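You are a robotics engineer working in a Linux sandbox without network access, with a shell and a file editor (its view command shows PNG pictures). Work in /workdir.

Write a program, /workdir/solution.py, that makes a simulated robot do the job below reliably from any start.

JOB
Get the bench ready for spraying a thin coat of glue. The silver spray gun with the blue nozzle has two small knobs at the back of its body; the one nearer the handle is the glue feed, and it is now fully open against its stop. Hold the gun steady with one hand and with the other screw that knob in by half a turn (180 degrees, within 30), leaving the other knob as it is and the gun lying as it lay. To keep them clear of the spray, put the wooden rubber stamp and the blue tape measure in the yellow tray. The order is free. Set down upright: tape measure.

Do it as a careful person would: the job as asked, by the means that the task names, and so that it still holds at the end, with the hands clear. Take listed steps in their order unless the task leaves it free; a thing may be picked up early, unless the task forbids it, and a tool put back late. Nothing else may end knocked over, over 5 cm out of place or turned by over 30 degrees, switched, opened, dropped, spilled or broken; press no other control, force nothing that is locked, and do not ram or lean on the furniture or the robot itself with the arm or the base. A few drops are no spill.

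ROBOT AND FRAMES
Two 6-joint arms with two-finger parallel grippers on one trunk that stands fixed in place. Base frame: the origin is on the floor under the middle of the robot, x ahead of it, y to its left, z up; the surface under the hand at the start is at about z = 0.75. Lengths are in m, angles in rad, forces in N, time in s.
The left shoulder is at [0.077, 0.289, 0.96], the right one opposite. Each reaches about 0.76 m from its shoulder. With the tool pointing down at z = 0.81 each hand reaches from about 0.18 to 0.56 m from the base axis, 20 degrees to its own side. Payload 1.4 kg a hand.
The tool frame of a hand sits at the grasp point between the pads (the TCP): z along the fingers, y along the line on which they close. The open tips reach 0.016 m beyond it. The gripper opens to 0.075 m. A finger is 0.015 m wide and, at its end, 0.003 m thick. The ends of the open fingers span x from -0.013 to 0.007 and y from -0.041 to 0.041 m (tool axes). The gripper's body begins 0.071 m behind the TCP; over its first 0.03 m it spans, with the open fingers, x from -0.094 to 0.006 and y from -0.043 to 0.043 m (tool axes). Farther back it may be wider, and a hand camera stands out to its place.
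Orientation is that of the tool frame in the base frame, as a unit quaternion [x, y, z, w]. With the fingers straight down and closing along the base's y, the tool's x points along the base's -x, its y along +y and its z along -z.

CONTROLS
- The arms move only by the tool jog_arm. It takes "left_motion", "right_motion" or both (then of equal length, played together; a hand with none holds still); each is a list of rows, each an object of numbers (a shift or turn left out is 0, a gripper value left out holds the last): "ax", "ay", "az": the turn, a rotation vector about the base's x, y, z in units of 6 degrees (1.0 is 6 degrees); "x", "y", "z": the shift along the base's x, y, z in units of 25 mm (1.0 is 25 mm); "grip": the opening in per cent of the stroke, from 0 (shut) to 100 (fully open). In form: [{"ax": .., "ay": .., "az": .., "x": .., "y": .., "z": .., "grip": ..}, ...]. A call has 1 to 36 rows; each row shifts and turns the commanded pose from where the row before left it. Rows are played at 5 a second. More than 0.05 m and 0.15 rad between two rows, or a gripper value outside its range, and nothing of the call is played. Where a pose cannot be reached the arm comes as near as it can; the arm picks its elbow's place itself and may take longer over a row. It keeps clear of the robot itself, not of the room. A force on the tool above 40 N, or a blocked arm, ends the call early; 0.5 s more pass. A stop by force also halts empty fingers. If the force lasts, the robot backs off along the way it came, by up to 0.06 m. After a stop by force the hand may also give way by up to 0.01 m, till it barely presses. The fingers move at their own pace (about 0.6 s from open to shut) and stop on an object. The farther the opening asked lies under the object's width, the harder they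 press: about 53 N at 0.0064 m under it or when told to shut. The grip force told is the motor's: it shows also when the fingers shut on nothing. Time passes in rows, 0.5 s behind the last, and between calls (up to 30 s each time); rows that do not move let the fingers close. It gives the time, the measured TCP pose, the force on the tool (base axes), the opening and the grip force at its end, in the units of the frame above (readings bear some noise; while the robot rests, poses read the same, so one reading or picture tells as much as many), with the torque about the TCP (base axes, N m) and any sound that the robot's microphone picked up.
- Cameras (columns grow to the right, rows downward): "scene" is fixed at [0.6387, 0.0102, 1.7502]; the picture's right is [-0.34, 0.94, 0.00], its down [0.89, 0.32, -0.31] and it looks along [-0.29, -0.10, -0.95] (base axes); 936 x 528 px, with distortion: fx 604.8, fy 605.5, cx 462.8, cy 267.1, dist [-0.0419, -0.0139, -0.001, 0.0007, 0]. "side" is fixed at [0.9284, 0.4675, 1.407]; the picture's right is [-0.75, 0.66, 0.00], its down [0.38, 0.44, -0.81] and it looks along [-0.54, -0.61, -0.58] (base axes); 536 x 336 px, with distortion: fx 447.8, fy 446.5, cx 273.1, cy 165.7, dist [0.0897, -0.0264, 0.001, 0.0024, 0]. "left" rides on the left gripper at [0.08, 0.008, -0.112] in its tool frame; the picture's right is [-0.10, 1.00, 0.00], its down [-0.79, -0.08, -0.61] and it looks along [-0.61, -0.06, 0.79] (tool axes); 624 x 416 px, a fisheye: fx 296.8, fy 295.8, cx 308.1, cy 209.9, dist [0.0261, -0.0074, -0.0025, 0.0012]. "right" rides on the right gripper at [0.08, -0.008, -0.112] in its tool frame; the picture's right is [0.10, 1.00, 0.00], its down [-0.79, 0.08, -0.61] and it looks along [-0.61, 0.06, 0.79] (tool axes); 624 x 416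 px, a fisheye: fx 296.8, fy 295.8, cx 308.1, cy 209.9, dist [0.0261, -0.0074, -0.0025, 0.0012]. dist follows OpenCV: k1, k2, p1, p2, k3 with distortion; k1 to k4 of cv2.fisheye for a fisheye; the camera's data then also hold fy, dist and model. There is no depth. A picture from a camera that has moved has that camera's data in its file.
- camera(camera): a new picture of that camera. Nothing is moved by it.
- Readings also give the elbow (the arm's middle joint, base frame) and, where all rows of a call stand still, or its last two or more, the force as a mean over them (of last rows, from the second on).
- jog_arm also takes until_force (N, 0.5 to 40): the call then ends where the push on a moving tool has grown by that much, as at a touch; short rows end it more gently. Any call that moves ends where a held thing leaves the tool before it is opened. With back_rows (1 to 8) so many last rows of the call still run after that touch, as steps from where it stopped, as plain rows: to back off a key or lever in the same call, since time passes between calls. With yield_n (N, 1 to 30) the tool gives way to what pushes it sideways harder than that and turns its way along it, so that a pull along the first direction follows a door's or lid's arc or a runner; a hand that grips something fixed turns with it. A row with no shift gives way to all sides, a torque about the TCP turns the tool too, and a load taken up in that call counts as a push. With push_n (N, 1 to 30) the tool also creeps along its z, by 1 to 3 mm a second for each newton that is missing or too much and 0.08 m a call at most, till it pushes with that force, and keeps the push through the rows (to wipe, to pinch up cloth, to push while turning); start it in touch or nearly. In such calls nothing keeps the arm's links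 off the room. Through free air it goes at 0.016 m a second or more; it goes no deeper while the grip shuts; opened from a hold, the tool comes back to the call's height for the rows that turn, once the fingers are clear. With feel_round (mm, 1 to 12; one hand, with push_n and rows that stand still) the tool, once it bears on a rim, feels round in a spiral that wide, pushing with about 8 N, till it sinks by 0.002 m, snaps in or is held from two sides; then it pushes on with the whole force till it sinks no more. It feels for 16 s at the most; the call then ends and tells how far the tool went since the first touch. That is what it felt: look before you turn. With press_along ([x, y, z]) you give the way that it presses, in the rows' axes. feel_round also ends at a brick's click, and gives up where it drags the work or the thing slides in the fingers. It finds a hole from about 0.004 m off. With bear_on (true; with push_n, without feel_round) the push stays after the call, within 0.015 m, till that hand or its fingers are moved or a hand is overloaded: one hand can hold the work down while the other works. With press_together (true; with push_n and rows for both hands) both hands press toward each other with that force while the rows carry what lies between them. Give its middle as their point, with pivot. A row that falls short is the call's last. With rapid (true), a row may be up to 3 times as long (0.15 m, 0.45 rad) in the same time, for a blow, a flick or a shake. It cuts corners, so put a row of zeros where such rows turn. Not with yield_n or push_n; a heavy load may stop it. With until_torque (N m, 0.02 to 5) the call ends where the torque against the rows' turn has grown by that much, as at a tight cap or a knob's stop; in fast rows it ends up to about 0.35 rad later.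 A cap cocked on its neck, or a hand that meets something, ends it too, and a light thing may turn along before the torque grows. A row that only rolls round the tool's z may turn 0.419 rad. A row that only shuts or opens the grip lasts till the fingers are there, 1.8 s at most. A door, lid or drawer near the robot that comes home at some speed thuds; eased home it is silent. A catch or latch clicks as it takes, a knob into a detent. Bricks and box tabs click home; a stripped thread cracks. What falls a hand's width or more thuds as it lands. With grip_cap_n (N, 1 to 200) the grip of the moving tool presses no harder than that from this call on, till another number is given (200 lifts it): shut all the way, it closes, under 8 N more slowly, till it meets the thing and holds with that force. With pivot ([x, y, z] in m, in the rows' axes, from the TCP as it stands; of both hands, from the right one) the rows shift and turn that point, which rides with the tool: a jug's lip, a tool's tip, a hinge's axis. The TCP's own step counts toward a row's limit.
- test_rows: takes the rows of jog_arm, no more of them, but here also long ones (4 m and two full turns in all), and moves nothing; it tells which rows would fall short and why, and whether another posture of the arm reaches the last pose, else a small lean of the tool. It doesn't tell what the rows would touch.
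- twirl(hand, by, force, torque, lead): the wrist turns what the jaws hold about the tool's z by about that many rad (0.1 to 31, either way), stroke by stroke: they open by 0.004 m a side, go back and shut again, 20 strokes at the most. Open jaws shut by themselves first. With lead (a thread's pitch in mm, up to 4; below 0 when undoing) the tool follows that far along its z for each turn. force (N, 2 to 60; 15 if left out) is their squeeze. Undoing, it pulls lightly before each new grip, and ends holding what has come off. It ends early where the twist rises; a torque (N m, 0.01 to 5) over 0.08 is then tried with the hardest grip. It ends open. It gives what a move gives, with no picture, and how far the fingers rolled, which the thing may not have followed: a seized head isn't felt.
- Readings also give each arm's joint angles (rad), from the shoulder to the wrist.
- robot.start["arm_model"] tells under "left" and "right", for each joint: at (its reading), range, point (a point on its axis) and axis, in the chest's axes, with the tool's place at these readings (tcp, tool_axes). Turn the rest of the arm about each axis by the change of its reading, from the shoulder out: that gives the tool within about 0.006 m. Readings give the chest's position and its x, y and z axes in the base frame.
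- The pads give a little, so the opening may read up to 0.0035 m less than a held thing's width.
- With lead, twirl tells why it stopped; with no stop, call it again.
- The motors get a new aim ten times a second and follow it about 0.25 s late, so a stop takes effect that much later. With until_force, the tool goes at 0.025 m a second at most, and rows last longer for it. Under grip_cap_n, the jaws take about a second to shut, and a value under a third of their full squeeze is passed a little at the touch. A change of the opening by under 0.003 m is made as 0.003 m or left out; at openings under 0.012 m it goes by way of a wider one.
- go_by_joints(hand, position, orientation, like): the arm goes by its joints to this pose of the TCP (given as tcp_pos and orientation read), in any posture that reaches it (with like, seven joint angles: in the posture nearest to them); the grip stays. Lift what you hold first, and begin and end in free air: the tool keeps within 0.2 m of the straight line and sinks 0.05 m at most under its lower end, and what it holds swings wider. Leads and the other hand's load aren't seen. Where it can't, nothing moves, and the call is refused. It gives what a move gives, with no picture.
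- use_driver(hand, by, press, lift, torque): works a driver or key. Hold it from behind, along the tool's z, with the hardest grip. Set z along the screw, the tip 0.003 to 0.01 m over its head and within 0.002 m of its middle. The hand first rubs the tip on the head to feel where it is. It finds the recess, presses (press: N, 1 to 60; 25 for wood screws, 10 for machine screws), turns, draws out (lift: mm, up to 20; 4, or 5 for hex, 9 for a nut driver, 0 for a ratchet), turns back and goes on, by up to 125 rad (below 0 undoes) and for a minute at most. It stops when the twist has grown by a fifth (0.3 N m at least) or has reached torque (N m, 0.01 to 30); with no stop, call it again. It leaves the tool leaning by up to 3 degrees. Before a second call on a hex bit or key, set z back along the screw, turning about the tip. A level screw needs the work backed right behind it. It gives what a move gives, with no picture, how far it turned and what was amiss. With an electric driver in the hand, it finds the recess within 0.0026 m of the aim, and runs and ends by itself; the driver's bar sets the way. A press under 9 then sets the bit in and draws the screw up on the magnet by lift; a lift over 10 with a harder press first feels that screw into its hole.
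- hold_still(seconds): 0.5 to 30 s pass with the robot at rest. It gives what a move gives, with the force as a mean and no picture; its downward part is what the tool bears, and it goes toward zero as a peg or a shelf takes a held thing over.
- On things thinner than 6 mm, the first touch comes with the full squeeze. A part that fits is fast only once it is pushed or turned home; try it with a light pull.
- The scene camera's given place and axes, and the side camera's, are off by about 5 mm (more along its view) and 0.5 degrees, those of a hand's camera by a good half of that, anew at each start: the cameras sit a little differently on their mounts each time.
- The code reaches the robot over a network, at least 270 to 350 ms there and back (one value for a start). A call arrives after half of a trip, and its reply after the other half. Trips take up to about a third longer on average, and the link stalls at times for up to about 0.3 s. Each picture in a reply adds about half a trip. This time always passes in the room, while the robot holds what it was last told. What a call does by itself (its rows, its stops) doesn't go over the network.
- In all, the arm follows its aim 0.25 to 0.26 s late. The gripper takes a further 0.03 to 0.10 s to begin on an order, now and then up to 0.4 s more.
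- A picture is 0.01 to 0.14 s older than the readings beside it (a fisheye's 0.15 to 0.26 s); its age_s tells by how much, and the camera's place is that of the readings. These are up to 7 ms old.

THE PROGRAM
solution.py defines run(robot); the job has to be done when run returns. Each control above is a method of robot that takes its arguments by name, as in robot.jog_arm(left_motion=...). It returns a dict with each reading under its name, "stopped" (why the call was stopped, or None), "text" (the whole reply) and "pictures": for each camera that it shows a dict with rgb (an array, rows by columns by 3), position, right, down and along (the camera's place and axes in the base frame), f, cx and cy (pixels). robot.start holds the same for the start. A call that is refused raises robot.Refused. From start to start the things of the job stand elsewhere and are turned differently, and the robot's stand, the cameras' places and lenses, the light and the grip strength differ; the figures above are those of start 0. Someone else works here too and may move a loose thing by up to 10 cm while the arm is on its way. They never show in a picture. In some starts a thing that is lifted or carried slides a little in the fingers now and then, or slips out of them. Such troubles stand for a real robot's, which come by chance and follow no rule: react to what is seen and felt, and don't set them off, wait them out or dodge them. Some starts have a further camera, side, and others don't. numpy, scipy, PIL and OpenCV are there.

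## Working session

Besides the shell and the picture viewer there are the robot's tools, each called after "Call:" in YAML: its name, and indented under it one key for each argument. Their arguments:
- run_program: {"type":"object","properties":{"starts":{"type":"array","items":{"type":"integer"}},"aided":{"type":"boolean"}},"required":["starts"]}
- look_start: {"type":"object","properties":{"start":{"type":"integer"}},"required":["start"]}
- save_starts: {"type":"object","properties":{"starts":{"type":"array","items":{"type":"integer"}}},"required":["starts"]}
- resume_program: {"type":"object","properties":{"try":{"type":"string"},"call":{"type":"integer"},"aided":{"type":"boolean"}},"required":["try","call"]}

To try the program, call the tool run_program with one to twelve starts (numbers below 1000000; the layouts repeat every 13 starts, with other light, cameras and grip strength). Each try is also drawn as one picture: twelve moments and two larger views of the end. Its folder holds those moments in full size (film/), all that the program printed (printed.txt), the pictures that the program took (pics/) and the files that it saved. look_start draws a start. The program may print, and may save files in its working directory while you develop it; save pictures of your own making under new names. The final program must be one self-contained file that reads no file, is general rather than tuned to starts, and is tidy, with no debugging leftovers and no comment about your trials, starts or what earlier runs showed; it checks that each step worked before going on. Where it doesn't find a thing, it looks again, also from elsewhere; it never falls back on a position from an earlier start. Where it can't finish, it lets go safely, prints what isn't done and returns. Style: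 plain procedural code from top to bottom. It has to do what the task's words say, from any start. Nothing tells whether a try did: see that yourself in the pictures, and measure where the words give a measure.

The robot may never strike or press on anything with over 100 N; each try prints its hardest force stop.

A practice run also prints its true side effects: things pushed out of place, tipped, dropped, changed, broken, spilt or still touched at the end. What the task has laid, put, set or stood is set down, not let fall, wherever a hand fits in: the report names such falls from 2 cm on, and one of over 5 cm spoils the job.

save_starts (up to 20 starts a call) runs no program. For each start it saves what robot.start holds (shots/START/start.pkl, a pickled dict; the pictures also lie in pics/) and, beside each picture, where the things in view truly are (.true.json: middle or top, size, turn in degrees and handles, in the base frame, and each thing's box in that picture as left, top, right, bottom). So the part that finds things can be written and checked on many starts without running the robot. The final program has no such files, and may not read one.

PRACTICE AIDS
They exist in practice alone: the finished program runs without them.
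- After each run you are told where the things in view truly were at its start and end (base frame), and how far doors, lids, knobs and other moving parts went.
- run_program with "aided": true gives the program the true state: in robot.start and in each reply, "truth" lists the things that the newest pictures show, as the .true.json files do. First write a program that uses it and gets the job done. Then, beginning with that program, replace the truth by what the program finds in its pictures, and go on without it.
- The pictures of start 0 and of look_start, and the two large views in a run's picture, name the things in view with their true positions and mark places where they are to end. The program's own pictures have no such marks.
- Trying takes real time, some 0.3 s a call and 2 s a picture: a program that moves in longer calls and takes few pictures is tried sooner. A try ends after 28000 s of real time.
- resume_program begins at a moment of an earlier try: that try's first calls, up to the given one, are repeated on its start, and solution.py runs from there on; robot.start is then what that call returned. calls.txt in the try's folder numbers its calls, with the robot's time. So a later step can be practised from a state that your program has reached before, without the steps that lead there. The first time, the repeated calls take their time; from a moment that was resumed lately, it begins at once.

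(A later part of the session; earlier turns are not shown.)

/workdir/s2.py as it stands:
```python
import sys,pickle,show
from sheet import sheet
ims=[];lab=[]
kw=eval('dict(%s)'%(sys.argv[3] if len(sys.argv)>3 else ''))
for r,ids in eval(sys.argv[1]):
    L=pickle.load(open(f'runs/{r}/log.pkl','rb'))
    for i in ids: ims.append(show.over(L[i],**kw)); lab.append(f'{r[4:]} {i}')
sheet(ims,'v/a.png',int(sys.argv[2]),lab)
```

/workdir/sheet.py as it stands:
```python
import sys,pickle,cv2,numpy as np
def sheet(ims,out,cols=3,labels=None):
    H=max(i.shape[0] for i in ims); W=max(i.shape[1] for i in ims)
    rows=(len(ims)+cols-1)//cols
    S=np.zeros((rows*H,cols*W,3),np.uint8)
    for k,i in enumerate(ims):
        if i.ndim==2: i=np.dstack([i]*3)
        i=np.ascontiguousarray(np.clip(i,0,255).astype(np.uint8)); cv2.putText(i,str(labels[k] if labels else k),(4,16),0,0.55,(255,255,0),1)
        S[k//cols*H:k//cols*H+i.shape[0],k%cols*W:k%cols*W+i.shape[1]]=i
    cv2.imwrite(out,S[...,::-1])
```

Call:
run_program:
  starts: [410,412,415,416,417,418]

```text
start 410: the program ran to its end; ended at 2287 s after 837 calls; force stops 0; side effects: none; picture: runs/025_start410/film.png
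truly, at the start (base frame, m): glue spray gun middle [0.618, -0.128, 0.771], turned 21.0 degrees; glue flow knob middle [0.527, -0.111, 0.765], turned to 360.0 degrees (shut 0.0, open 360.0); check stamp middle [0.307, -0.232, 0.789], turned -124.0 degrees; pad tray top [0.314, -0.051, 0.754], turned -145.0 degrees; tape measure middle [0.469, 0.133, 0.783], turned 50.0 degrees; heel pad tray middle [0.314, -0.051, 0.77], turned -145.0 degrees; spray width knob middle [0.527, -0.088, 0.765], turned to 180.0 degrees (shut 0.0, open 180.0); spray gun trigger middle [0.624, -0.126, 0.771], turned to -0.0 degrees (shut 0.0, open 16.0); medium foam insole middle [0.696, 0.176, 0.755], turned -179.0 degrees; medium foam insole middle [0.7, 0.179, 0.758], turned -180.0 degrees
truly, at the end (base frame, m): glue spray gun middle [0.618, -0.128, 0.771], turned 21.0 degrees; glue flow knob middle [0.527, -0.111, 0.765], turned to 360.0 degrees (shut 0.0, open 360.0); check stamp middle [0.265, -0.083, 0.793], turned -69.0 degrees; pad tray top [0.313, -0.052, 0.754], turned -145.0 degrees; tape measure middle [0.378, 0.181, 0.783], turned -115.0 degrees; medium foam insole middle [0.696, 0.176, 0.755], turned -179.0 degrees; spray width knob middle [0.527, -0.088, 0.765], turned to 180.0 degrees (shut 0.0, open 180.0); medium foam insole middle [0.7, 0.179, 0.758], turned -180.0 degrees; heel pad tray middle [0.313, -0.052, 0.77], turned -145.0 degrees; spray gun trigger middle [0.624, -0.126, 0.771], turned to -0.0 degrees (shut 0.0, open 16.0); blue air hose middle [0.591, -0.649, 0.797]; medium foam insole middle [0.872, 0.268, 0.763], turned 173.0 degrees; large foam insole middle [0.7, 0.511, 0.764], turned -166.0 degrees; medium foam insole middle [0.876, 0.305, 0.763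], turned 178.0 degrees
truly, parts that move: glue flow knob turns from 0 (shut) to 360 (open) degrees: 360 at the start, 360 to 360 on the way, 360 at the end; spray width knob turns from 0 (shut) to 180 (open) degrees: 180 at the start, 180 to 180 on the way, 180 at the end; spray gun trigger turns from 0 (shut) to 16 (open) degrees: -0 at the start, -0 to -0 on the way, -0 at the end

start 412: the program ran to its end; ended at 183 s after 77 calls; force stops 0; side effects: none; picture: runs/025_start412/film.png
truly, at the start (base frame, m): glue spray gun middle [0.618, -0.128, 0.771], turned 21.0 degrees; glue flow knob middle [0.527, -0.111, 0.765], turned to 360.0 degrees (shut 0.0, open 360.0); check stamp middle [0.38, -0.139, 0.789], turned 156.0 degrees; pad tray top [0.327, 0.0, 0.754], turned -172.0 degrees; tape measure middle [0.461, 0.196, 0.783], turned -114.0 degrees; heel pad tray middle [0.327, 0.0, 0.77], turned -172.0 degrees; spray width knob middle [0.527, -0.088, 0.765], turned to 180.0 degrees (shut 0.0, open 180.0); spray gun trigger middle [0.624, -0.126, 0.771], turned to -0.0 degrees (shut 0.0, open 16.0); crumpled film scrap middle [0.718, -0.259, 0.755]
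truly, at the end (base frame, m): glue spray gun middle [0.618, -0.128, 0.771], turned 21.0 degrees; glue flow knob middle [0.527, -0.111, 0.765], turned to 360.0 degrees (shut 0.0, open 360.0); check stamp middle [0.358, 0.004, 0.793], turned 173.0 degrees; pad tray top [0.327, 0.0, 0.754], turned -172.0 degrees; tape measure middle [0.281, -0.009, 0.787], turned 98.0 degrees; blue air hose middle [0.591, -0.649, 0.797]
truly, parts that move: glue flow knob turns from 0 (shut) to 360 (open) degrees: 360 at the start, 360 to 360 on the way, 360 at the end; spray width knob turns from 0 (shut) to 180 (open) degrees: 180 at the start, 180 to 180 on the way, 180 at the end; spray gun trigger turns from 0 (shut) to 16 (open) degrees: -0 at the start, -0 to -0 on the way, -0 at the end

start 415: the program ran to its end; ended at 574 s after 139 calls; force stops 0; side effects: tape measure was let fall 4 cm into its place; picture: runs/025_start415/film.png
truly, at the start (base frame, m): glue spray gun middle [0.618, -0.128, 0.771], turned 21.0 degrees; glue flow knob middle [0.527, -0.111, 0.765], turned to 360.0 degrees (shut 0.0, open 360.0); check stamp middle [0.423, -0.204, 0.789], turned 151.0 degrees; pad tray top [0.299, 0.151, 0.754], turned -41.0 degrees; tape measure middle [0.397, -0.03, 0.783], turned 32.0 degrees; heel pad tray middle [0.299, 0.151, 0.77], turned -41.0 degrees; blue air hose middle [0.591, -0.649, 0.797]; spray width knob middle [0.527, -0.088, 0.765], turned to 180.0 degrees (shut 0.0, open 180.0); blue crate lid middle [0.658, -0.495, 0.757], turned -90.0 degrees; woven sack of foam blanks middle [0.708, -0.491, 0.824], turned -89.0 degrees
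truly, at the end (base frame, m): glue spray gun middle [0.618, -0.128, 0.771], turned 21.0 degrees; glue flow knob middle [0.527, -0.111, 0.765], turned to 360.0 degrees (shut 0.0, open 360.0); check stamp middle [0.32, 0.114, 0.793], turned 163.0 degrees; pad tray top [0.298, 0.152, 0.754], turned -42.0 degrees; tape measure middle [0.363, 0.043, 0.783], turned 52.0 degrees; heel pad tray middle [0.298, 0.152, 0.77], turned -42.0 degrees; blue air hose middle [0.591, -0.649, 0.797]; blue crate lid middle [0.658, -0.495, 0.757], turned -90.0 degrees
truly, parts that move: glue flow knob turns from 0 (shut) to 360 (open) degrees: 360 at the start, 360 to 360 on the way, 360 at the end; spray width knob turns from 0 (shut) to 180 (open) degrees: 180 at the start, 180 to 180 on the way, 180 at the end; spray gun trigger turns from 0 (shut) to 16 (open) degrees: -0 at the start, -0 to -0 on the way, -0 at the end

start 416: the program ran to its end; ended at 1350 s after 468 calls; force stops 0; side effects: tape measure tipped; tape measure on the floor; tape measure was dropped, not set down; picture: runs/025_start416/film.png
truly, at the start (base frame, m): glue spray gun middle [0.618, -0.128, 0.771], turned 21.0 degrees; glue flow knob middle [0.527, -0.111, 0.765], turned to 360.0 degrees (shut 0.0, open 360.0); check stamp middle [0.349, -0.141, 0.789], turned -112.0 degrees; pad tray top [0.372, 0.037, 0.754], turned 174.0 degrees; tape measure middle [0.448, 0.185, 0.783], turned 161.0 degrees; heel pad tray middle [0.372, 0.037, 0.77], turned 174.0 degrees; spray width knob middle [0.527, -0.088, 0.765], turned to 180.0 degrees (shut 0.0, open 180.0); spray gun trigger middle [0.624, -0.126, 0.771], turned to -0.0 degrees (shut 0.0, open 16.0); medium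 foam insole middle [0.696, 0.176, 0.755], turned -179.0 degrees; medium foam insole middle [0.7, 0.179, 0.758], turned -180.0 degrees
truly, at the end (base frame, m): glue spray gun middle [0.618, -0.128, 0.771], turned 21.0 degrees; glue flow knob middle [0.527, -0.111, 0.765], turned to 360.0 degrees (shut 0.0, open 360.0); check stamp middle [0.309, 0.034, 0.793], turned -97.0 degrees; pad tray top [0.371, 0.035, 0.754], turned 174.0 degrees; tape measure middle [0.023, 0.734, 0.016], turned -162.0 degrees; blue air hose middle [0.591, -0.649, 0.797]
truly, parts that move: glue flow knob turns from 0 (shut) to 360 (open) degrees: 360 at the start, 360 to 360 on the way, 360 at the end; spray width knob turns from 0 (shut) to 180 (open) degrees: 180 at the start, 180 to 180 on the way, 180 at the end; spray gun trigger turns from 0 (shut) to 16 (open) degrees: -0 at the start, -0 to -0 on the way, -0 at the end

start 417: the program ran to its end; ended at 1639 s after 562 calls; force stops 0; side effects: tape measure tipped; tape measure on the floor; tape measure was dropped, not set down; picture: runs/025_start417/film.png
truly, at the start (base frame, m): glue spray gun middle [0.618, -0.128, 0.771], turned 21.0 degrees; glue flow knob middle [0.527, -0.111, 0.765], turned to 360.0 degrees (shut 0.0, open 360.0); check stamp middle [0.304, -0.244, 0.789], turned -137.0 degrees; pad tray top [0.33, -0.047, 0.754], turned -101.0 degrees; tape measure middle [0.405, 0.149, 0.783], turned -94.0 degrees; heel pad tray middle [0.33, -0.047, 0.77], turned -101.0 degrees; spray width knob middle [0.527, -0.088, 0.765], turned to 180.0 degrees (shut 0.0, open 180.0); spray gun trigger middle [0.624, -0.126, 0.771], turned to -0.0 degrees (shut 0.0, open 16.0)
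truly, at the end (base frame, m): glue spray gun middle [0.618, -0.128, 0.771], turned 21.0 degrees; glue flow knob middle [0.527, -0.111, 0.765], turned to 360.0 degrees (shut 0.0, open 360.0); check stamp middle [0.324, -0.088, 0.793], turned -115.0 degrees; pad tray top [0.33, -0.047, 0.754], turned -101.0 degrees; blue air hose middle [0.591, -0.649, 0.797]; blue crate lid middle [0.658, -0.495, 0.757], turned -90.0 degrees
truly, parts that move: glue flow knob turns from 0 (shut) to 360 (open) degrees: 360 at the start, 360 to 360 on the way, 360 at the end; spray width knob turns from 0 (shut) to 180 (open) degrees: 180 at the start, 180 to 180 on the way, 180 at the end; spray gun trigger turns from 0 (shut) to 16 (open) degrees: -0 at the start, -0 to -0 on the way, -0 at the end

start 418: the program ran to its end; ended at 478 s after 177 calls; force stops 0; side effects: none; picture: runs/025_start418/film.png
truly, at the start (base frame, m): glue spray gun middle [0.618, -0.128, 0.771], turned 21.0 degrees; glue flow knob middle [0.527, -0.111, 0.765], turned to 360.0 degrees (shut 0.0, open 360.0); check stamp middle [0.39, -0.107, 0.789], turned -27.0 degrees; pad tray top [0.289, 0.061, 0.754], turned 114.0 degrees; tape measure middle [0.448, 0.083, 0.783], turned -122.0 degrees; heel pad tray middle [0.289, 0.061, 0.77], turned 114.0 degrees; spray width knob middle [0.527, -0.088, 0.765], turned to 180.0 degrees (shut 0.0, open 180.0); spray gun trigger middle [0.624, -0.126, 0.771], turned to -0.0 degrees (shut 0.0, open 16.0); medium foam insole middle [0.696, 0.176, 0.755], turned -179.0 degrees; medium foam insole middle [0.7, 0.179, 0.758], turned -180.0 degrees; crumpled film scrap middle [0.718, -0.259, 0.755]
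truly, at the end (base frame, m): glue spray gun middle [0.618, -0.128, 0.771], turned 21.0 degrees; glue flow knob middle [0.527, -0.111, 0.765], turned to 360.0 degrees (shut 0.0, open 360.0); check stamp middle [0.269, 0.097, 0.793], turned 21.0 degrees; pad tray top [0.289, 0.061, 0.754], turned 114.0 degrees; tape measure middle [0.307, 0.015, 0.787], turned -66.0 degrees; blue air hose middle [0.591, -0.649, 0.797]
truly, parts that move: glue flow knob turns from 0 (shut) to 360 (open) degrees: 360 at the start, 360 to 360 on the way, 360 at the end; spray width knob turns from 0 (shut) to 180 (open) degrees: 180 at the start, 180 to 180 on the way, 180 at the end; spray gun trigger turns from 0 (shut) to 16 (open) degrees: -0 at the start, -0 to -0 on the way, -0 at the end
```

```bash
cd /workdir; for s in 410 415; do echo == $s; grep -v "^  search" runs/025_start$s/out.txt | cut -c1-190 | head -90; done
```

```text
== 410
SURVEY t8 pics 3 {'spray': '533 -107 21', 'tray': '307 -55 35', 'tape ': '461 131 50', 'stamp': '298 -236 52'}
PLAN t8 tape measure left lean 12 spot [ 40.0   0.0] -90
  pic 3 tape measure sup 0.83 sh 1.00 off [ -3.8  -5.3   0.5] [ -1.9   2.6  -1.9] z 0
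  pic 4 tape measure sup 0.80 sh 1.00 off [  2.4   2.4   0.1] [ -0.8   2.0  -0.2] z 1
  pic 5 tape measure sup 0.90 sh 0.82 off [  2.6   2.7   1.9] [ -0.3   1.2  -0.2] z 2
  grip left 31.7 mm 51 N 
Looking again: test drop.
SURVEY t49 pics 7 {'spray': '533 -107 20', 'tray': '307 -56 35', 'tape ': '432 68 29', 'stamp': '298 -235 51'}
  inspect 7 tray ['0.22 (0.96 0.20) 308 -14 122']
  pic 7 tray sup 0.92 sh 0.21 off [ -9.1   1.2   0.0] [  0.2   0.1  -2.5] z 1
  inspect 7 tape measure ['0.83 (0.77 1.00) 434 67 22']
  inspect 7 END ['0.82 (0.78 1.00) 434 67 -158']
  inspect 7 TOP ['0.72 (0.55 1.00) 422 63 20']
  inspect 7 SIDE ['0.52 (0.38 1.00) 437 79 -159']
  pic 8 tray sup 0.90 sh 0.85 off [ -2.7   5.1   5.6] [ -1.8   0.4  -3.1] z 6
  inspect 8 tape measure ['0.45 (0.30 1.00) 457 28 -154']
  inspect 8 END ['0.71 (0.67 1.00) 444 62 -155']
  inspect 8 TOP ['0.51 (0.37 1.00) 443 63 -154']
LIE END t81
TURN left pitch 20 to [300.0 180.0] 60 tilt 0 0.9 s
  pic 9 tape measure sup 0.75 sh 1.00 off [  2.8   1.0  -3.6] [ -0.7   0.0  -3.7] z -4
  pic 10 tape measure sup 0.75 sh 1.00 off [  2.0   4.5   0.5] [  1.2   2.5   1.1] z -3
  pic 11 tape measure sup 0.57 sh 1.00 off [  2.4   0.0   3.5] [  0.5   2.9  -1.7] z 0
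  grip left 31.7 mm 51 N 
     slid 1
     slid 0
  set down: ended [ -2.9  -0.1   1.1]
SURVEY t130 pics 15 {'spray': '533 -107 20', 'tray': '306 -56 35', 'tape ': '286 190 64', 'stamp': '298 -235 53'}
  inspect 15 tray []
  pic 15 tray LOST 0.00
  inspect 15 tape measure ['0.68 (0.58 1.00) 286 184 60']
  inspect 15 END ['0.86 (0.89 1.00) 284 178 60']
  inspect 15 TOP ['0.81 (0.81 1.00) 281 183 63']
  inspect 15 SIDE ['0.51 (0.42 1.00) 280 194 -120']
   t155 l 9 ask [ 99.0 -99.0  99.0 -99.0 -44.2  99.0] short [ 72.2 -37.7  62.6 -48.3   2.6  88.9] mm [-11.4 -14.3  -9.6] F [  2.0  -1.0   2.0]  [('left hand out of reach, approached as far a
  pic 16 tray sup 0.98 sh 0.58 off [-13.5  -8.2   1.4] [ -1.3   0.5  -3.0] z 1
  inspect 16 tape measure ['0.75 (0.60 1.00) 287 190 56']
  inspect 16 END ['0.81 (0.71 1.00) 291 183 55']
  inspect 16 TOP ['0.62 (0.42 1.00) 291 185 55']
LIE END t159
TURN left pitch 0 to [370.0 180.0] -30 tilt 0 2.2 s
  pic 17 tape measure sup 0.96 sh 1.00 off [  0.2 -10.2  -1.1] [  1.3  -2.1   5.3] z -1
  pic 18 tape measure sup 0.89 sh 1.00 off [  0.4   1.7   1.4] [ -0.5  -1.0   0.3] z 0
  pic 19 tape measure sup 0.77 sh 1.00 off [  2.4   4.3   1.6] [  2.9  -3.4  -0.5] z 2
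  grip left 32.0 mm 51 N 
     slid 4
     slid 9
  set down: ended [ 10.9   9.6  19.3]
SURVEY t216 pics 23 {'spray': '533 -107 20', 'tray': '306 -56 35', 'tape ': '367 197 144', 'stamp': '298 -235 49'}
  pic 23 tray sup 0.93 sh 0.83 off [-11.3   1.0   9.7] [ -2.1   1.4  -2.9] z 10
  inspect 23 tape measure ['0.83 (0.72 1.00) 373 190 146']
  inspect 23 END ['0.95 (0.93 1.00) 369 193 -34']
  inspect 23 TOP ['0.90 (0.84 1.00) 374 194 148']
  inspect 23 SIDE ['0.57 (0.47 1.00) 366 184 -32']
  inspect 24 tray []
  pic 24 tray LOST 0.00
  inspect 24 tape measure ['0.46 (0.44 1.00) 359 190 -33']
  inspect 24 END ['0.54 (0.55 1.00) 358 184 -33']
  inspect 24 TOP ['0.47 (0.47 1.00) 359 184 149']
Looking again: the hand's camera does not show clearly how the tape measure lies.
SURVEY t268 pics 27 {'spray': '533 -107 20', 'tray': '306 -56 35', 'tape ': '369 193 -29', 'stamp': '298 -235 52'}
  pic 27 tray sup 0.97 sh 0.80 off [-10.5  -0.2   8.9] [ -3.0   1.2  -3.2] z 9
  inspect 27 tape measure ['0.82 (0.71 1.00) 374 193 147']
  inspect 27 END ['0.95 (0.94 1.00) 369 195 -34']
  inspect 27 TOP ['0.88 (0.82 1.00) 375 199 151']
  inspect 27 SIDE ['0.56 (0.43 1.00) 384 200 146']
  inspect 28 tray []
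  pic 28 tray LOST 0.00
  inspect 28 tape measure ['0.49 (0.51 1.00) 363 194 -32']
  inspect 28 END ['0.51 (0.49 1.00) 369 212 155']
  inspect 28 TOP ['0.44 (0.43 1.00) 359 185 -32']
Looking again: the hand's camera does not show clearly how the tape measure lies.
SURVEY t360 pics 39 {'spray': '533 -107 21', 'tray': '306 -56 35', 'tape ': '361 202 -34', 'stamp': '297 -236 54'}
  pic 39 tray sup 0.93 sh 0.82 off [-11.1   0.4   9.6] [ -2.2   1.5  -3.0] z 10
  inspect 39 tape measure ['0.82 (0.71 1.00) 374 190 146']
  inspect 39 END ['0.94 (0.93 1.00) 369 194 -34']
  inspect 39 TOP ['0.92 (0.88 1.00) 373 195 149']
  inspect 39 SIDE ['0.55 (0.44 1.00) 365 183 -33']
  inspect 40 tray []
  pic 40 tray LOST 0.00
  inspect 40 tape measure ['0.53 (0.54 1.00) 373 209 153']
  inspect 40 END ['0.51 (0.53 1.00) 371 205 150']
  inspect 40 TOP ['0.43 (0.41 0.82) 353 281 160']
Looking again: the hand's camera does not show clearly how the tape measure lies.
SURVEY t454 pics 51 {'spray': '533 -107 20', 'tray': '306 -56 35', 'tape ': '503 -385 89', 'stamp': '298 -236 51'}
  inspect 51 tray ['0.11 (0.93 0.13) 340 14 120']
  pic 51 tray LOST 1.00
  inspect 51 tape measure ['0.62 (0.58 1.00) 516 -341 86']
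  inspect 51 END ['0.61 (0.56 1.00) 516 -340 -94']
  inspect 51 TOP ['0.62 (0.57 1.00) 519 -348 83']
== 415
SURVEY t8 pics 3 {'spray': '548 -101 20', 'tray': '304 156 139', 'tape ': '404 -27 32', 'stamp': '429 -204 152'}
PLAN t8 tape measure right lean 24 spot [-30.0   0.0] -75
  pic 3 tape measure sup 0.83 sh 1.00 off [ -4.9  24.9  13.7] [  1.8   2.7   1.9] z 14
  pic 4 tape measure sup 0.87 sh 1.00 off [ -2.2  -1.2  -2.2] [  2.9   1.9   0.2] z 11
  pic 5 tape measure sup 0.78 sh 1.00 off [ -2.2  -4.7   0.9] [  4.5  -0.3  -0.5] z 12
  grip right 32.2 mm 56 N 
Looking again: test drop.
SURVEY t46 pics 7 {'spray': '548 -101 20', 'tray': '304 157 139', 'tape ': '368 48 53', 'stamp': '430 -204 151'}
  pic 7 tray sup 0.96 sh 0.74 off [  0.0  -2.9  -2.4] [  2.9   0.1  -4.7] z -3
  inspect 7 tape measure ['0.87 (0.83 1.00) 365 40 50']
  inspect 7 END ['0.88 (0.87 1.00) 367 43 49']
  inspect 7 TOP ['0.69 (0.52 0.98) 369 47 50']
  inspect 7 SIDE ['0.54 (0.42 0.94) 356 47 -128']
  inspect 8 tray ['0.56 (0.46 0.68) 239 246 126']
  pic 8 tray sup 0.63 sh 0.68 off [-26.6  43.6  13.8] [  2.6  -7.0  -4.8] z 13
  inspect 8 tape measure ['0.90 (0.90 1.00) 364 68 54']
  inspect 8 END ['0.69 (0.62 1.00) 363 82 -134']
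  inspect 8 TOP ['0.60 (0.41 1.00) 357 71 45']
LIE tape measure t80
SURVEY t80 pics 10 {'spray': '547 -101 20', 'tray': '304 157 139', 'tape ': '368 48 52', 'stamp': '430 -205 151'}
Looking again: neither hand can take the tape measure to the tray.
SURVEY t80 pics 11 {'spray': '548 -102 21', 'tray': '304 157 139', 'tape ': '368 48 52', 'stamp': '430 -204 151'}
  pic 11 tray sup 0.96 sh 0.75 off [ -0.2  -3.1  -2.4] [  2.9   0.1  -5.0] z -3
  inspect 11 tape measure ['0.86 (0.82 1.00) 365 40 50']
  inspect 11 END ['0.87 (0.84 1.00) 367 43 50']
  inspect 11 TOP ['0.71 (0.55 0.97) 369 46 50']
  inspect 11 SIDE ['0.55 (0.47 1.00) 375 36 45']
  inspect 12 tray ['0.52 (0.38 0.68) 239 245 126']
  pic 12 tray sup 0.68 sh 0.68 off [-24.8  41.4  14.6] [  2.4  -7.0  -4.3] z 14
  inspect 12 tape measure ['0.91 (0.90 1.00) 365 68 54']
  inspect 12 END ['0.70 (0.60 1.00) 353 74 55']
  inspect 12 TOP ['0.59 (0.40 1.00) 355 72 46']
LIE tape measure t120
SURVEY t120 pics 14 {'spray': '547 -101 20', 'tray': '304 157 139', 'tape ': '368 48 50', 'stamp': '430 -204 150'}
Looking again: neither hand can take the tape measure to the tray.
SURVEY t120 pics 15 {'spray': '548 -101 21', 'tray': '304 157 139', 'tape ': '368 48 50', 'stamp': '429 -204 154'}
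  pic 15 tray sup 0.94 sh 0.91 off [ -0.1 -11.5   1.2] [ -0.1  -0.2  -3.0] z 1
  inspect 15 tape measure ['0.81 (0.75 1.00) 363 34 50']
  inspect 15 END ['0.80 (0.74 1.00) 360 31 -130']
  inspect 15 TOP ['0.73 (0.60 1.00) 360 32 50']
  inspect 15 SIDE ['0.43 (0.25 0.87) 358 35 9']
  inspect 16 tray ['0.53 (0.37 0.70) 246 239 126']
  pic 16 tray sup 0.65 sh 0.69 off [-25.8  43.7  14.0] [  2.6  -7.0  -4.5] z 13
  inspect 16 tape measure ['0.90 (0.89 1.00) 364 68 -126']
  inspect 16 END ['0.68 (0.53 1.00) 361 67 -125']
  inspect 16 TOP ['0.59 (0.38 1.00) 354 74 46']
LIE tape measure t160
SURVEY t160 pics 18 {'spray': '547 -101 20', 'tray': '304 157 139', 'tape ': '368 48 52', 'stamp': '430 -204 148'}
Looking again: neither hand can take the tape measure to the tray.
SURVEY t160 pics 19 {'spray': '547 -101 20', 'tray': '304 157 139', 'tape ': '368 48 53', 'stamp': '430 -204 149'}
  pic 19 tray sup 1.00 sh 0.75 off [  0.8  -3.0  -1.4] [  2.4  -0.0  -4.5] z -2
  inspect 19 tape measure ['0.86 (0.83 0.99) 365 40 50']
  inspect 19 END ['0.89 (0.88 0.99) 367 43 50']
  inspect 19 TOP ['0.68 (0.51 0.96) 368 47 50']
  inspect 19 SIDE ['0.55 (0.46 0.98) 375 36 46']
  inspect 20 tray ['0.53 (0.38 0.70) 239 246 126']
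  pic 20 tray sup 0.66 sh 0.69 off [-25.0  43.4  14.0] [  2.7  -7.1  -4.6] z 13
  inspect 20 tape measure ['0.91 (0.90 1.00) 365 69 54']
  inspect 20 END ['0.68 (0.55 1.00) 352 73 56']
  inspect 20 TOP ['0.62 (0.46 1.00) 352 77 -133']
LIE tape measure t200
SURVEY t200 pics 22 {'spray': '548 -101 20', 'tray': '304 157 139', 'tape ': '368 48 51', 'stamp': '430 -204 152'}
Looking again: neither hand can take the tape measure to the tray.
SURVEY t200 pics 23 {'spray': '548 -102 21', 'tray': '303 157 139', 'tape ': '368 48 53', 'stamp': '430 -204 152'}
  pic 23 tray sup 0.98 sh 0.77 off [  0.6  -2.6  -2.0] [  2.6   0.0  -4.5] z -3
  inspect 23 tape measure ['0.87 (0.83 0.99) 365 41 50']
  inspect 23 END ['0.87 (0.86 0.99) 367 43 50']
  inspect 23 TOP ['0.69 (0.53 0.96) 370 47 53']
  inspect 23 SIDE ['0.55 (0.47 0.99) 375 36 46']
  inspect 24 tray ['0.53 (0.41 0.68) 239 246 126']
  pic 24 tray sup 0.65 sh 0.67 off [-25.5  42.6  13.7] [  2.7  -6.9  -4.5] z 13
  inspect 24 tape measure ['0.91 (0.90 1.00) 364 68 -126']
  inspect 24 END ['0.71 (0.57 1.00) 361 66 -126']
  inspect 24 TOP ['0.60 (0.42 1.00) 354 74 -133']
LIE tape measure t240
SURVEY t240 pics 26 {'spray': '548 -101 21', 'tray': '304 157 139', 'tape ': '368 48 51', 'stamp': '430 -204 151'}
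Looking again: neither hand can take the tape measure to the tray.
SURVEY t240 pics 27 {'spray': '548 -101 20', 'tray': '303 157 139', 'tape ': '368 47 54', 'stamp': '429 -204 151'}
  pic 27 tray sup 0.99 sh 0.74 off [  0.4  -2.9  -2.0] [  2.5   0.1  -4.6] z -3
  inspect 27 tape measure ['0.86 (0.82 0.99) 365 41 50']
  inspect 27 END ['0.88 (0.85 0.99) 367 43 50']
  inspect 27 TOP ['0.68 (0.51 0.97) 368 47 49']
  inspect 27 SIDE ['0.54 (0.45 0.99) 375 36 46']
  inspect 28 tray ['0.52 (0.40 0.68) 240 243 127']
  pic 28 tray sup 0.66 sh 0.68 off [-25.7  43.1  13.5] [  2.8  -6.9  -4.8] z 13
  inspect 28 tape measure ['0.90 (0.90 1.00) 364 69 -127']
  inspect 28 END ['0.69 (0.57 1.00) 352 74 54']
  inspect 28 TOP ['0.61 (0.43 1.00) 354 75 -133']
LIE tape measure t279
SURVEY t279 pics 30 {'spray': '548 -101 20', 'tray': '304 157 139', 'tape ': '368 48 53', 'stamp': '430 -204 151'}
```

```bash
cd /workdir; for s in 416 417 418; do echo == $s; grep -v "^  search" runs/025_start$s/out.txt | cut -c1-170 | head -60; done
```

```text
== 416
SURVEY t9 pics 3 {'spray': '537 -110 21', 'tray': '374 32 174', 'tape ': '448 183 159', 'stamp': '350 -144 68'}
PLAN t9 tape measure left lean 0 spot [ 10.0   0.0] -90
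  pic 3 tape measure sup 0.94 sh 1.00 off [  1.7  -2.3   1.9] [ -0.1   0.6   1.4] z 2
  pic 4 tape measure sup 0.92 sh 1.00 off [ -0.0  -1.2   1.6] [ -0.1   1.0  -0.3] z 3
  pic 5 tape measure sup 0.81 sh 0.85 off [ -0.7  -1.7   2.8] [ -0.3   1.2  -0.7] z 6
  grip left 31.7 mm 52 N 
Looking again: test drop.
SURVEY t116 pics 16 {'spray': '537 -109 21', 'tray': '373 30 174', 'stamp': '349 -144 71', 'tape ': '195 -135 89'}
  pic 16 tray sup 0.94 sh 0.46 off [  8.8  31.5  -1.2] [  2.9   0.7   3.0] z -1
  inspect 16 tape measure ['0.37 (0.47 0.62) 187 -169 91']
  inspect 16 END ['0.37 (0.49 0.60) 187 -171 -89']
  inspect 16 TOP ['0.35 (0.47 0.60) 186 -167 92']
  inspect 16 SIDE ['0.29 (0.49 0.48) 172 -155 -180']
Looking again: the hand's camera does not show clearly how the tape measure lies.
SURVEY t200 pics 27 {'spray': '537 -109 21', 'tray': '373 30 174', 'stamp': '349 -144 71', 'tape ': '199 -69 92'}
  pic 27 tray sup 0.99 sh 0.34 off [ -3.2  -3.7  -1.1] [  0.2  -1.7   0.7] z -1
  inspect 27 tape measure ['0.23 (0.58 0.34) 166 -12 0']
  inspect 27 END ['0.25 (0.53 0.39) 169 -9 0']
  inspect 27 TOP ['0.23 (0.44 0.40) 166 -12 1']
  inspect 27 SIDE ['0.21 (0.80 0.24) 167 -7 15']
Looking again: the hand's camera does not show clearly how the tape measure lies.
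SURVEY t287 pics 38 {'spray': '537 -109 21', 'tray': '373 30 174', 'stamp': '349 -144 71'}
Looking again: the tape measure or the tray is not found.
SURVEY t359 pics 48 {'spray': '537 -110 21', 'tray': '373 30 174', 'stamp': '349 -144 71'}
Looking again: the tape measure or the tray is not found.
SURVEY t430 pics 58 {'spray': '537 -109 21', 'tray': '373 30 174', 'stamp': '349 -144 70'}
Looking again: the tape measure or the tray is not found.
SURVEY t505 pics 68 {'spray': '537 -109 21', 'tray': '373 30 174', 'stamp': '348 -144 72'}
Looking again: the tape measure or the tray is not found.
SURVEY t581 pics 78 {'spray': '537 -109 21', 'tray': '373 30 174', 'stamp': '349 -143 69'}
Looking again: the tape measure or the tray is not found.
SURVEY t654 pics 88 {'spray': '537 -109 21', 'tray': '373 30 174', 'stamp': '349 -144 70'}
Looking again: the tape measure or the tray is not found.
SURVEY t705 pics 98 {'spray': '537 -109 20', 'tray': '373 30 174', 'stamp': '350 -143 68'}
SURVEY t754 pics 108 {'spray': '537 -109 21', 'tray': '373 30 174', 'stamp': '348 -144 72'}
SURVEY t802 pics 118 {'spray': '537 -109 21', 'tray': '373 30 174', 'stamp': '350 -144 67'}
SURVEY t852 pics 128 {'spray': '537 -109 21', 'tray': '373 30 174', 'stamp': '350 -144 67'}
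SURVEY t901 pics 138 {'spray': '537 -110 21', 'tray': '373 30 174', 'stamp': '348 -144 71'}
SURVEY t950 pics 148 {'spray': '537 -109 21', 'tray': '373 30 174', 'stamp': '349 -143 72'}
PLAN t950 stamp right lean 0 spot [ 60.0  12.0] -90
  pic 148 stamp sup 0.82 sh 1.00 off [  6.1   5.4   0.6] [ -1.1  -3.9  -3.1] z 1
  pic 149 stamp sup 0.76 sh 1.00 off [  0.1   1.8  -3.5] [ -0.0  -4.2   1.8] z -3
  pic 150 stamp sup 0.71 sh 0.94 off [ -1.5  -0.7   0.3] [ -1.6  -5.8  -0.6] z -3
  grip right 29.1 mm 53 N 
     slid 7
     slid 7
  pic 153 tray sup 0.84 sh 0.55 off [ -2.8  15.9   1.7] [  0.3  -1.5   1.1] z 2
  pic 154 tray sup 0.74 sh 0.60 off [ -0.2   1.8  -0.9] [ -1.9  -0.8  -0.4] z 1
  set down: ended [  0.5   2.8   3.5]
SURVEY t1047 pics 165 {'spray': '537 -110 21', 'tray': '373 30 174', 'stamp': '306 30 82'}
SURVEY t1097 pics 175 {'spray': '537 -109 21', 'tray': '373 30 174', 'stamp': '307 31 82'}
SURVEY t1148 pics 185 {'spray': '537 -110 21', 'tray': '373 30 174', 'stamp': '307 31 82'}
SURVEY t1199 pics 195 {'spray': '537 -109 21', 'tray': '373 30 -6', 'stamp': '306 30 82'}
SURVEY t1249 pics 205 {'spray': '537 -110 21', 'tray': '373 30 174', 'stamp': '307 31 83'}
SURVEY t1298 pics 215 {'spray': '537 -110 21', 'tray': '373 30 174', 'stamp': '307 30 82'}
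SURVEY t1349 pics 225 {'spray': '537 -110 21', 'tray': '373 30 174', 'stamp': '307 31 82'}
Not done: the tape measure is not seen in the tray.
Not done: the tape measure is not seen to stand upright.
Not done: the glue feed is screwed in by only 0 degrees.
== 417
SURVEY t8 pics 3 {'spray': '540 -108 21', 'tray': '335 -52 79', 'tape ': '409 146 83', 'stamp': '308 -245 45'}
PLAN t8 tape measure left lean 0 spot [ 40.0   0.0] 0
  pic 3 tape measure sup 0.92 sh 1.00 off [ -3.1  -2.0   2.3] [  0.3  -1.0   6.7] z 2
  pic 4 tape measure sup 0.82 sh 1.00 off [ -0.1   0.4   0.1] [  0.2  -1.3   0.7] z 2
  pic 5 tape measure sup 0.78 sh 1.00 off [  0.2   2.6   1.1] [  1.5  -1.4   0.4] z 3
  grip left 32.0 mm 60 N 
Looking again: test drop.
SURVEY t112 pics 16 {'spray': '540 -107 21', 'tray': '335 -52 79', 'stamp': '307 -245 42'}
Looking again: the tape measure or the tray is not found.
SURVEY t183 pics 26 {'spray': '541 -108 20', 'tray': '335 -52 79', 'stamp': '307 -245 43', 'tape ': '179 -54 90'}
  pic 26 tray sup 0.97 sh 0.54 off [-11.3   3.0   2.8] [ -1.4   0.6   4.4] z 2
  inspect 26 tape measure ['0.20 (0.71 0.26) 159 -1 44']
  inspect 26 END ['0.22 (0.83 0.26) 161 1 46']
  inspect 26 TOP ['0.19 (0.72 0.25) 160 -2 45']
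  inspect 26 SIDE ['0.17 (0.89 0.20) 160 12 35']
  pic 27 tray sup 1.00 sh 0.37 off [ -3.8  -8.4  -6.1] [ -1.5   0.1  -1.2] z -7
  inspect 27 tape measure ['0.30 (0.33 0.60) 172 -101 -134']
  inspect 27 END ['0.37 (0.38 0.69) 179 -104 46']
  inspect 27 TOP ['0.36 (0.32 0.70) 187 -114 47']
Looking again: the hand's camera does not show clearly how the tape measure lies.
SURVEY t278 pics 38 {'spray': '541 -108 20', 'tray': '335 -52 79', 'stamp': '307 -245 42'}
Looking again: the tape measure or the tray is not found.
SURVEY t347 pics 48 {'spray': '540 -108 21', 'tray': '335 -52 79', 'stamp': '308 -244 44', 'tape ': '170 8 -103'}
  pic 48 tray sup 0.95 sh 0.75 off [ -7.5   0.8   2.5] [ -1.5  -0.1   4.4] z 2
  inspect 48 tape measure ['0.26 (0.72 0.34) 174 63 94']
  inspect 48 END ['0.26 (0.73 0.33) 175 63 94']
  inspect 48 TOP ['0.25 (0.63 0.36) 174 63 94']
  inspect 48 SIDE ['0.22 (0.49 0.35) 163 52 86']
  pic 49 tray sup 1.00 sh 0.36 off [ -4.1  -1.5   3.3] [ -0.3   0.6   3.8] z 3
  inspect 49 tape measure ['0.54 (0.85 0.61) 179 47 93']
  inspect 49 END ['0.54 (0.52 0.99) 189 51 -87']
  inspect 49 TOP ['0.40 (0.48 0.62) 178 47 97']
LIE tape measure t375
SURVEY t422 pics 60 {'spray': '540 -108 21', 'tray': '335 -52 79', 'stamp': '309 -245 42'}
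SURVEY t470 pics 70 {'spray': '540 -108 21', 'tray': '335 -52 79', 'stamp': '307 -246 40'}
SURVEY t519 pics 80 {'spray': '540 -107 21', 'tray': '335 -52 79', 'tape ': '509 -340 91', 'stamp': '307 -246 41'}
PLAN t519 tape measure right lean 0 spot [-40.0   0.0] -90
  pic 80 tape measure LOST 0.50
  pic 81 tape measure LOST 0.52
Looking again: the right hand's camera does not see the tape measure where it was.
SURVEY t601 pics 92 {'spray': '540 -108 20', 'tray': '335 -52 79', 'stamp': '307 -245 43'}
Looking again: the tape measure or the tray is not found.
SURVEY t673 pics 102 {'spray': '540 -107 21', 'tray': '335 -52 79', 'stamp': '307 -245 43'}
Looking again: the tape measure or the tray is not found.
SURVEY t741 pics 112 {'spray': '541 -108 20', 'tray': '335 -52 79', 'stamp': '307 -246 43'}
Looking again: the tape measure or the tray is not found.
SURVEY t809 pics 122 {'spray': '540 -108 21', 'tray': '335 -52 79', 'stamp': '308 -245 42'}
Looking again: the tape measure or the tray is not found.
SURVEY t880 pics 132 {'spray': '541 -108 20', 'tray': '335 -52 79', 'stamp': '307 -245 43'}
Looking again: the tape measure or the tray is not found.
SURVEY t951 pics 142 {'spray': '541 -108 20', 'tray': '333 -51 81', 'stamp': '307 -245 39'}
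Looking again: the tape measure or the tray is not found.
SURVEY t1023 pics 152 {'spray': '540 -107 21', 'tray': '335 -52 79', 'stamp': '308 -245 44'}
Looking again: the tape measure or the tray is not found.
SURVEY t1096 pics 162 {'spray': '540 -107 21', 'tray': '335 -52 79', 'stamp': '307 -246 41'}
Looking again: the tape measure or the tray is not found.
SURVEY t1148 pics 172 {'spray': '540 -108 21', 'tray': '335 -52 79', 'stamp': '306 -244 41'}
SURVEY t1197 pics 182 {'spray': '540 -108 21', 'tray': '335 -52 79', 'stamp': '307 -245 41'}
SURVEY t1246 pics 192 {'spray': '540 -108 21', 'tray': '335 -52 79', 'stamp': '307 -246 41'}
PLAN t1246 stamp right lean 0 spot [-40.0   0.0] -15
== 418
SURVEY t8 pics 3 {'spray': '539 -112 22', 'tray': '287 51 114', 'tape ': '448 78 58', 'stamp': '388 -112 148'}
PLAN t8 tape measure left lean 0 spot [-40.0   0.0] 0
  pic 3 tape measure sup 0.87 sh 1.00 off [ -1.4   9.6  -0.1] [  0.2   1.1  -2.4] z -0
  pic 4 tape measure sup 0.79 sh 1.00 off [  2.7   0.1   1.2] [  0.3   0.5   0.9] z 1
  pic 5 tape measure sup 0.83 sh 0.87 off [  4.0   2.9   1.8] [  0.7   0.4   0.0] z 3
  grip left 31.9 mm 53 N 
Looking again: test drop.
SURVEY t44 pics 7 {'spray': '539 -112 22', 'tray': '287 51 114', 'tape ': '440 36 86', 'stamp': '390 -113 147'}
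  pic 7 tray sup 0.83 sh 0.64 off [ -1.2  22.8   5.8] [  0.5   5.7  -2.9] z 6
  inspect 7 tape measure ['0.62 (0.51 1.00) 439 48 23']
  inspect 7 END ['0.70 (0.58 1.00) 438 54 177']
  inspect 7 TOP ['0.58 (0.49 1.00) 435 57 5']
  inspect 7 SIDE ['0.86 (0.77 1.00) 441 50 84']
LIE SIDE t66
TURN left pitch -38 to [449.4  88.7] -60 tilt 82 1.0 s
  pic 8 tape measure sup 0.77 sh 1.00 off [  1.5   6.3  10.1] [ -0.0  -0.1   0.0] z 10
  pic 9 tape measure LOST 0.95
  pic 10 tape measure LOST 1.00
Looking again: the left hand's camera does not see the tape measure where it was.
SURVEY t89 pics 12 {'spray': '539 -112 22', 'tray': '287 51 114', 'stamp': '388 -112 150', 'tape ': '405 128 84'}
  pic 12 tray sup 0.84 sh 0.85 off [ -3.9  17.8   7.4] [  0.2   3.0  -1.7] z 8
  inspect 12 tape measure ['0.65 (0.56 1.00) 402 137 20']
  inspect 12 END ['0.71 (0.61 1.00) 402 143 176']
  inspect 12 TOP ['0.60 (0.46 1.00) 403 148 138']
  inspect 12 SIDE ['0.85 (0.77 1.00) 405 140 82']
LIE SIDE t107
TURN left pitch -38 to [456.3 170.6] -30 tilt 82 0.8 s
  pic 13 tape measure sup 0.76 sh 1.00 off [  1.9   3.4  12.3] [ -0.1  -0.3   0.7] z 12
  pic 14 tape measure sup 0.77 sh 1.00 off [  1.2   2.9   0.4] [  0.3  -1.1  -0.1] z 13
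  pic 15 tape measure sup 0.61 sh 1.00 off [ -1.3   2.2  -2.7] [ -0.8   1.2   0.3] z 10
  grip left 66.8 mm 54 N 
     slid 2
     slid 0
  set down: ended [  4.4  -0.7  -2.2]
SURVEY t164 pics 19 {'spray': '539 -112 22', 'tray': '287 51 114', 'tape ': '435 158 64', 'stamp': '389 -113 151'}
  inspect 19 tray ['0.10 (0.23 0.30) 318 84 109']
  pic 19 tray LOST 0.84
  inspect 19 tape measure ['0.66 (0.52 1.00) 432 171 61']
  inspect 19 END ['0.85 (0.85 1.00) 429 165 62']
  inspect 19 TOP ['0.84 (0.83 1.00) 434 166 59']
  inspect 19 SIDE ['0.49 (0.38 1.00) 446 170 59']
  pic 20 tray sup 0.99 sh 0.41 off [-11.8  15.1  -0.7] [ -1.5   1.5  -2.8] z -0
  inspect 20 tape measure ['0.72 (0.55 1.00) 430 174 -121']
  inspect 20 END ['0.86 (0.78 1.00) 435 172 59']
  inspect 20 TOP ['0.66 (0.52 1.00) 436 166 60']
LIE END t195
TURN left pitch 0 to [440.0 180.0] -30 tilt 0 1.0 s
  pic 21 tape measure sup 0.89 sh 1.00 off [ -4.9   6.9  -1.1] [  0.0  -0.1   2.7] z -1
  pic 22 tape measure sup 0.85 sh 1.00 off [  1.1   0.8   1.5] [ -2.4   1.7   0.3] z 0
  pic 23 tape measure sup 0.78 sh 0.82 off [  3.5   2.6   1.3] [ -0.7   0.3  -0.6] z 2
  grip left 31.7 mm 53 N 
     slid 0
     slid 0
  set down: ended [ -0.3  -0.2   1.1]
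SURVEY t243 pics 27 {'spray': '539 -112 22', 'tray': '287 51 114', 'tape ': '444 169 144', 'stamp': '388 -112 149'}
  pic 27 tray sup 0.89 sh 0.47 off [-10.1  14.9   5.5] [ -2.2   2.0  -2.1] z 6
  inspect 27 tape measure ['0.81 (0.69 1.00) 440 177 151']
  inspect 27 END ['0.96 (0.96 1.00) 435 178 -29']
  inspect 27 TOP ['0.88 (0.79 1.00) 441 181 153']
  inspect 27 SIDE ['0.55 (0.45 1.00) 444 190 153']
```

View /workdir/runs/025_start416/film.png

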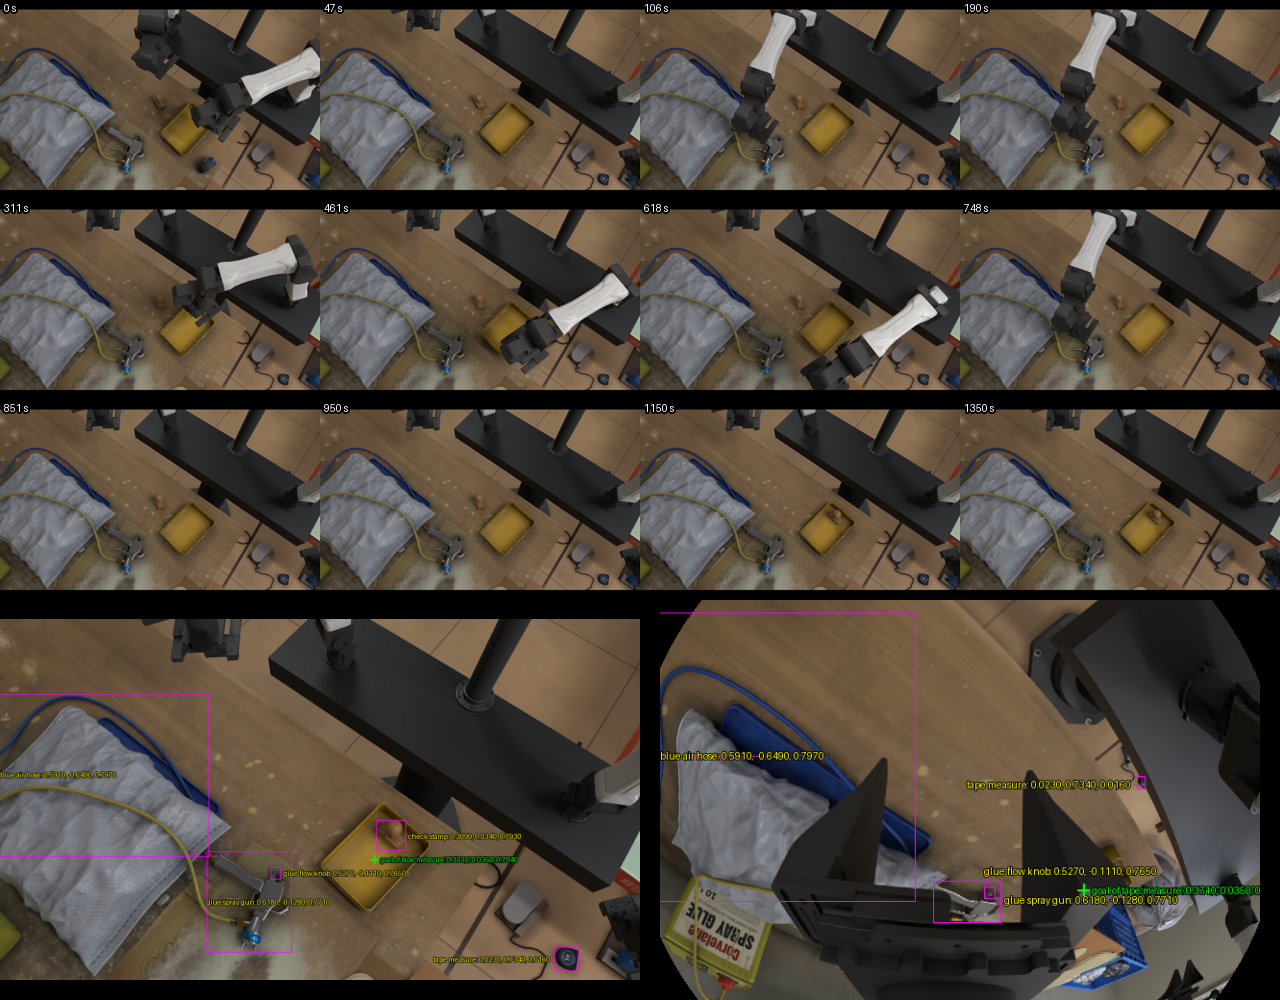

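```bash
cd /workdir; python3 s2.py "[('025_start410',(8,15,16,23,24,28))]" 3 "z=0.75,gain=1.4,fits=False"; grep -v "^  search" runs/025_start418/out.txt | cut -c1-170 | sed -n '60,100p'; grep "out of reach" runs/025*/out.txt | cut -c1-400 | head -5
```

```text
  inspect 27 SIDE ['0.55 (0.45 1.00) 444 190 153']
  inspect 28 tray ['0.17 (0.51 0.24) 260 100 112']
  pic 28 tray LOST 1.00
  inspect 28 tape measure ['0.49 (0.48 1.00) 434 181 -28']
  inspect 28 END ['0.68 (0.79 1.00) 434 169 -28']
  inspect 28 TOP ['0.41 (0.29 0.87) 422 216 -34']
LIE END t275
TURN left pitch 44 to [440.0 145.3] 90 tilt 82 0.9 s
  pic 29 tape measure sup 0.94 sh 0.53 off [ -3.6  14.9  -5.6] [ -0.9  -1.8  -2.3] z -6
  pic 30 tape measure sup 0.78 sh 1.00 off [  3.7  -4.7   1.2] [ -4.8  -6.3  -0.8] z -4
  pic 31 tape measure sup 0.74 sh 1.00 off [ -4.4   1.8  -0.6] [ -1.6   0.3  -1.2] z -5
  grip left 31.7 mm 52 N 
     slid 0
     slid 0
  set down: ended [  2.7  -1.7  15.0]
SURVEY t334 pics 35 {'spray': '539 -112 22', 'tray': '287 51 114', 'tape ': '441 172 92', 'stamp': '389 -113 148'}
  pic 35 tray sup 0.86 sh 0.73 off [ -6.2  21.4  10.4] [ -1.0   0.6  -2.3] z 11
  inspect 35 tape measure ['0.71 (0.90 1.00) 439 181 91']
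  inspect 35 END ['0.68 (0.86 1.00) 439 184 91']
  inspect 35 TOP ['0.57 (0.65 1.00) 443 185 93']
  inspect 35 SIDE ['0.36 (0.37 1.00) 429 183 -88']
  pic 36 tray sup 0.99 sh 0.27 off [-12.7  16.0  -1.5] [  0.5   0.5  -2.5] z -1
  inspect 36 tape measure ['0.94 (0.94 1.00) 431 179 -89']
  inspect 36 END ['0.74 (0.61 1.00) 438 181 -89']
  inspect 36 TOP ['0.61 (0.43 1.00) 433 176 99']
LIE tape measure t363
SURVEY t363 pics 38 {'spray': '539 -112 22', 'tray': '287 51 114', 'tape ': '441 172 92', 'stamp': '389 -113 150'}
PLAN t363 tape measure left lean 0 spot [-40.0   0.0] 0
  pic 38 tape measure sup 0.88 sh 1.00 off [ -2.1  10.4   0.6] [  0.2   1.9  -0.7] z 1
  pic 39 tape measure sup 0.80 sh 1.00 off [  1.9   1.2   0.7] [  1.1   1.7   0.3] z 1
  pic 40 tape measure sup 0.87 sh 0.84 off [  2.6   1.6   2.3] [  1.6   1.8   0.2] z 4
  grip left 32.1 mm 53 N 
     slid 1
     slid 1
  pic 43 tray sup 1.00 sh 0.42 off [  1.2  19.0  -0.3] [  0.2   1.5  -2.1] z 0
  pic 44 tray sup 0.89 sh 0.40 off [  4.2  -7.2   2.8] [  1.2   0.6   1.0] z 3
  set down: ended [ -0.8   0.5   3.1]
SURVEY t423 pics 46 {'spray': '539 -112 22', 'tray': '287 51 114', 'tape ': '306 9 110', 'stamp': '389 -112 155'}
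PLAN t423 stamp right lean 12 spot [ 40.0   0.0] 90
  pic 46 stamp sup 0.79 sh 1.00 off [ -5.1   6.8  -8.3] [  2.9   3.6  -1.2] z -8
  pic 47 stamp sup 0.71 sh 1.00 off [  5.3   0.1   2.3] [  5.1   1.0  -3.3] z -6
runs/025_start410/out.txt:   t155 l 9 ask [ 99.0 -99.0  99.0 -99.0 -44.2  99.0] short [ 72.2 -37.7  62.6 -48.3   2.6  88.9] mm [-11.4 -14.3  -9.6] F [  2.0  -1.0   2.0]  [('left hand out of reach, approached as far as the arm can', "row 8 (row 8: the arm would meet the robot's body; short by 0.013 m and 0.035 rad)")]
runs/025_start410/out.txt:   t1452 l 14 ask [-99.0 -99.0  99.0 -99.0  99.0 -99.0] short [-500.7 -773.3 477.4 -210.4 612.7 -1992.6] mm [-123.5 281.6  68.1] F [ -2.9  -0.9  -0.2]  [('left hand out of reach, approached as far as the arm can', 'row 1 (row 1: joint 4 at its end (1 is at the shoulder); short by 0.008 m and 0.017 rad)')]
runs/025_start410/out.txt:   t1465 l 11 ask [ 99.0 -99.0  99.0 -99.0  99.0 -99.0] short [204.7 -636.8 226.3 487.2 966.0 -1897.2] mm [-167.3 139.4  50.7] F [  1.7   1.8  -0.1]  [('left hand out of reach, approached as far as the arm can', 'row 7 (row 7: joint 6 at its end (1 is at the shoulder); short by 0.024 m and 0.14 rad)')]
runs/025_start410/out.txt:   t1531 l 18 ask [-99.0 -99.0  99.0 -89.0  99.0 -99.0] short [-636.5 -825.5 581.3 -200.9 551.7 -2854.2] mm [-157.7 335.9  87.6] F [ -3.7   0.0  -0.3]  [('left hand out of reach, approached as far as the arm can', 'row 5 (row 5: joint 4 at its end (1 is at the shoulder); short by 0.009 m and 0.07 rad)')]
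runs/025_start410/out.txt:   t1532 l 9 ask [-99.0 -99.0  99.0 -99.0  99.0 -99.0] short [-451.3 -335.0 191.1 -221.7 760.4 -927.2] mm [ -6.3 288.4  24.2] F [  3.0   0.6  -0.5]  [('left hand out of reach, approached as far as the arm can', 'row 3 (row 3: joint 6 at its end (1 is at the shoulder); short by 0.016 m and 0.105 rad)')]
```

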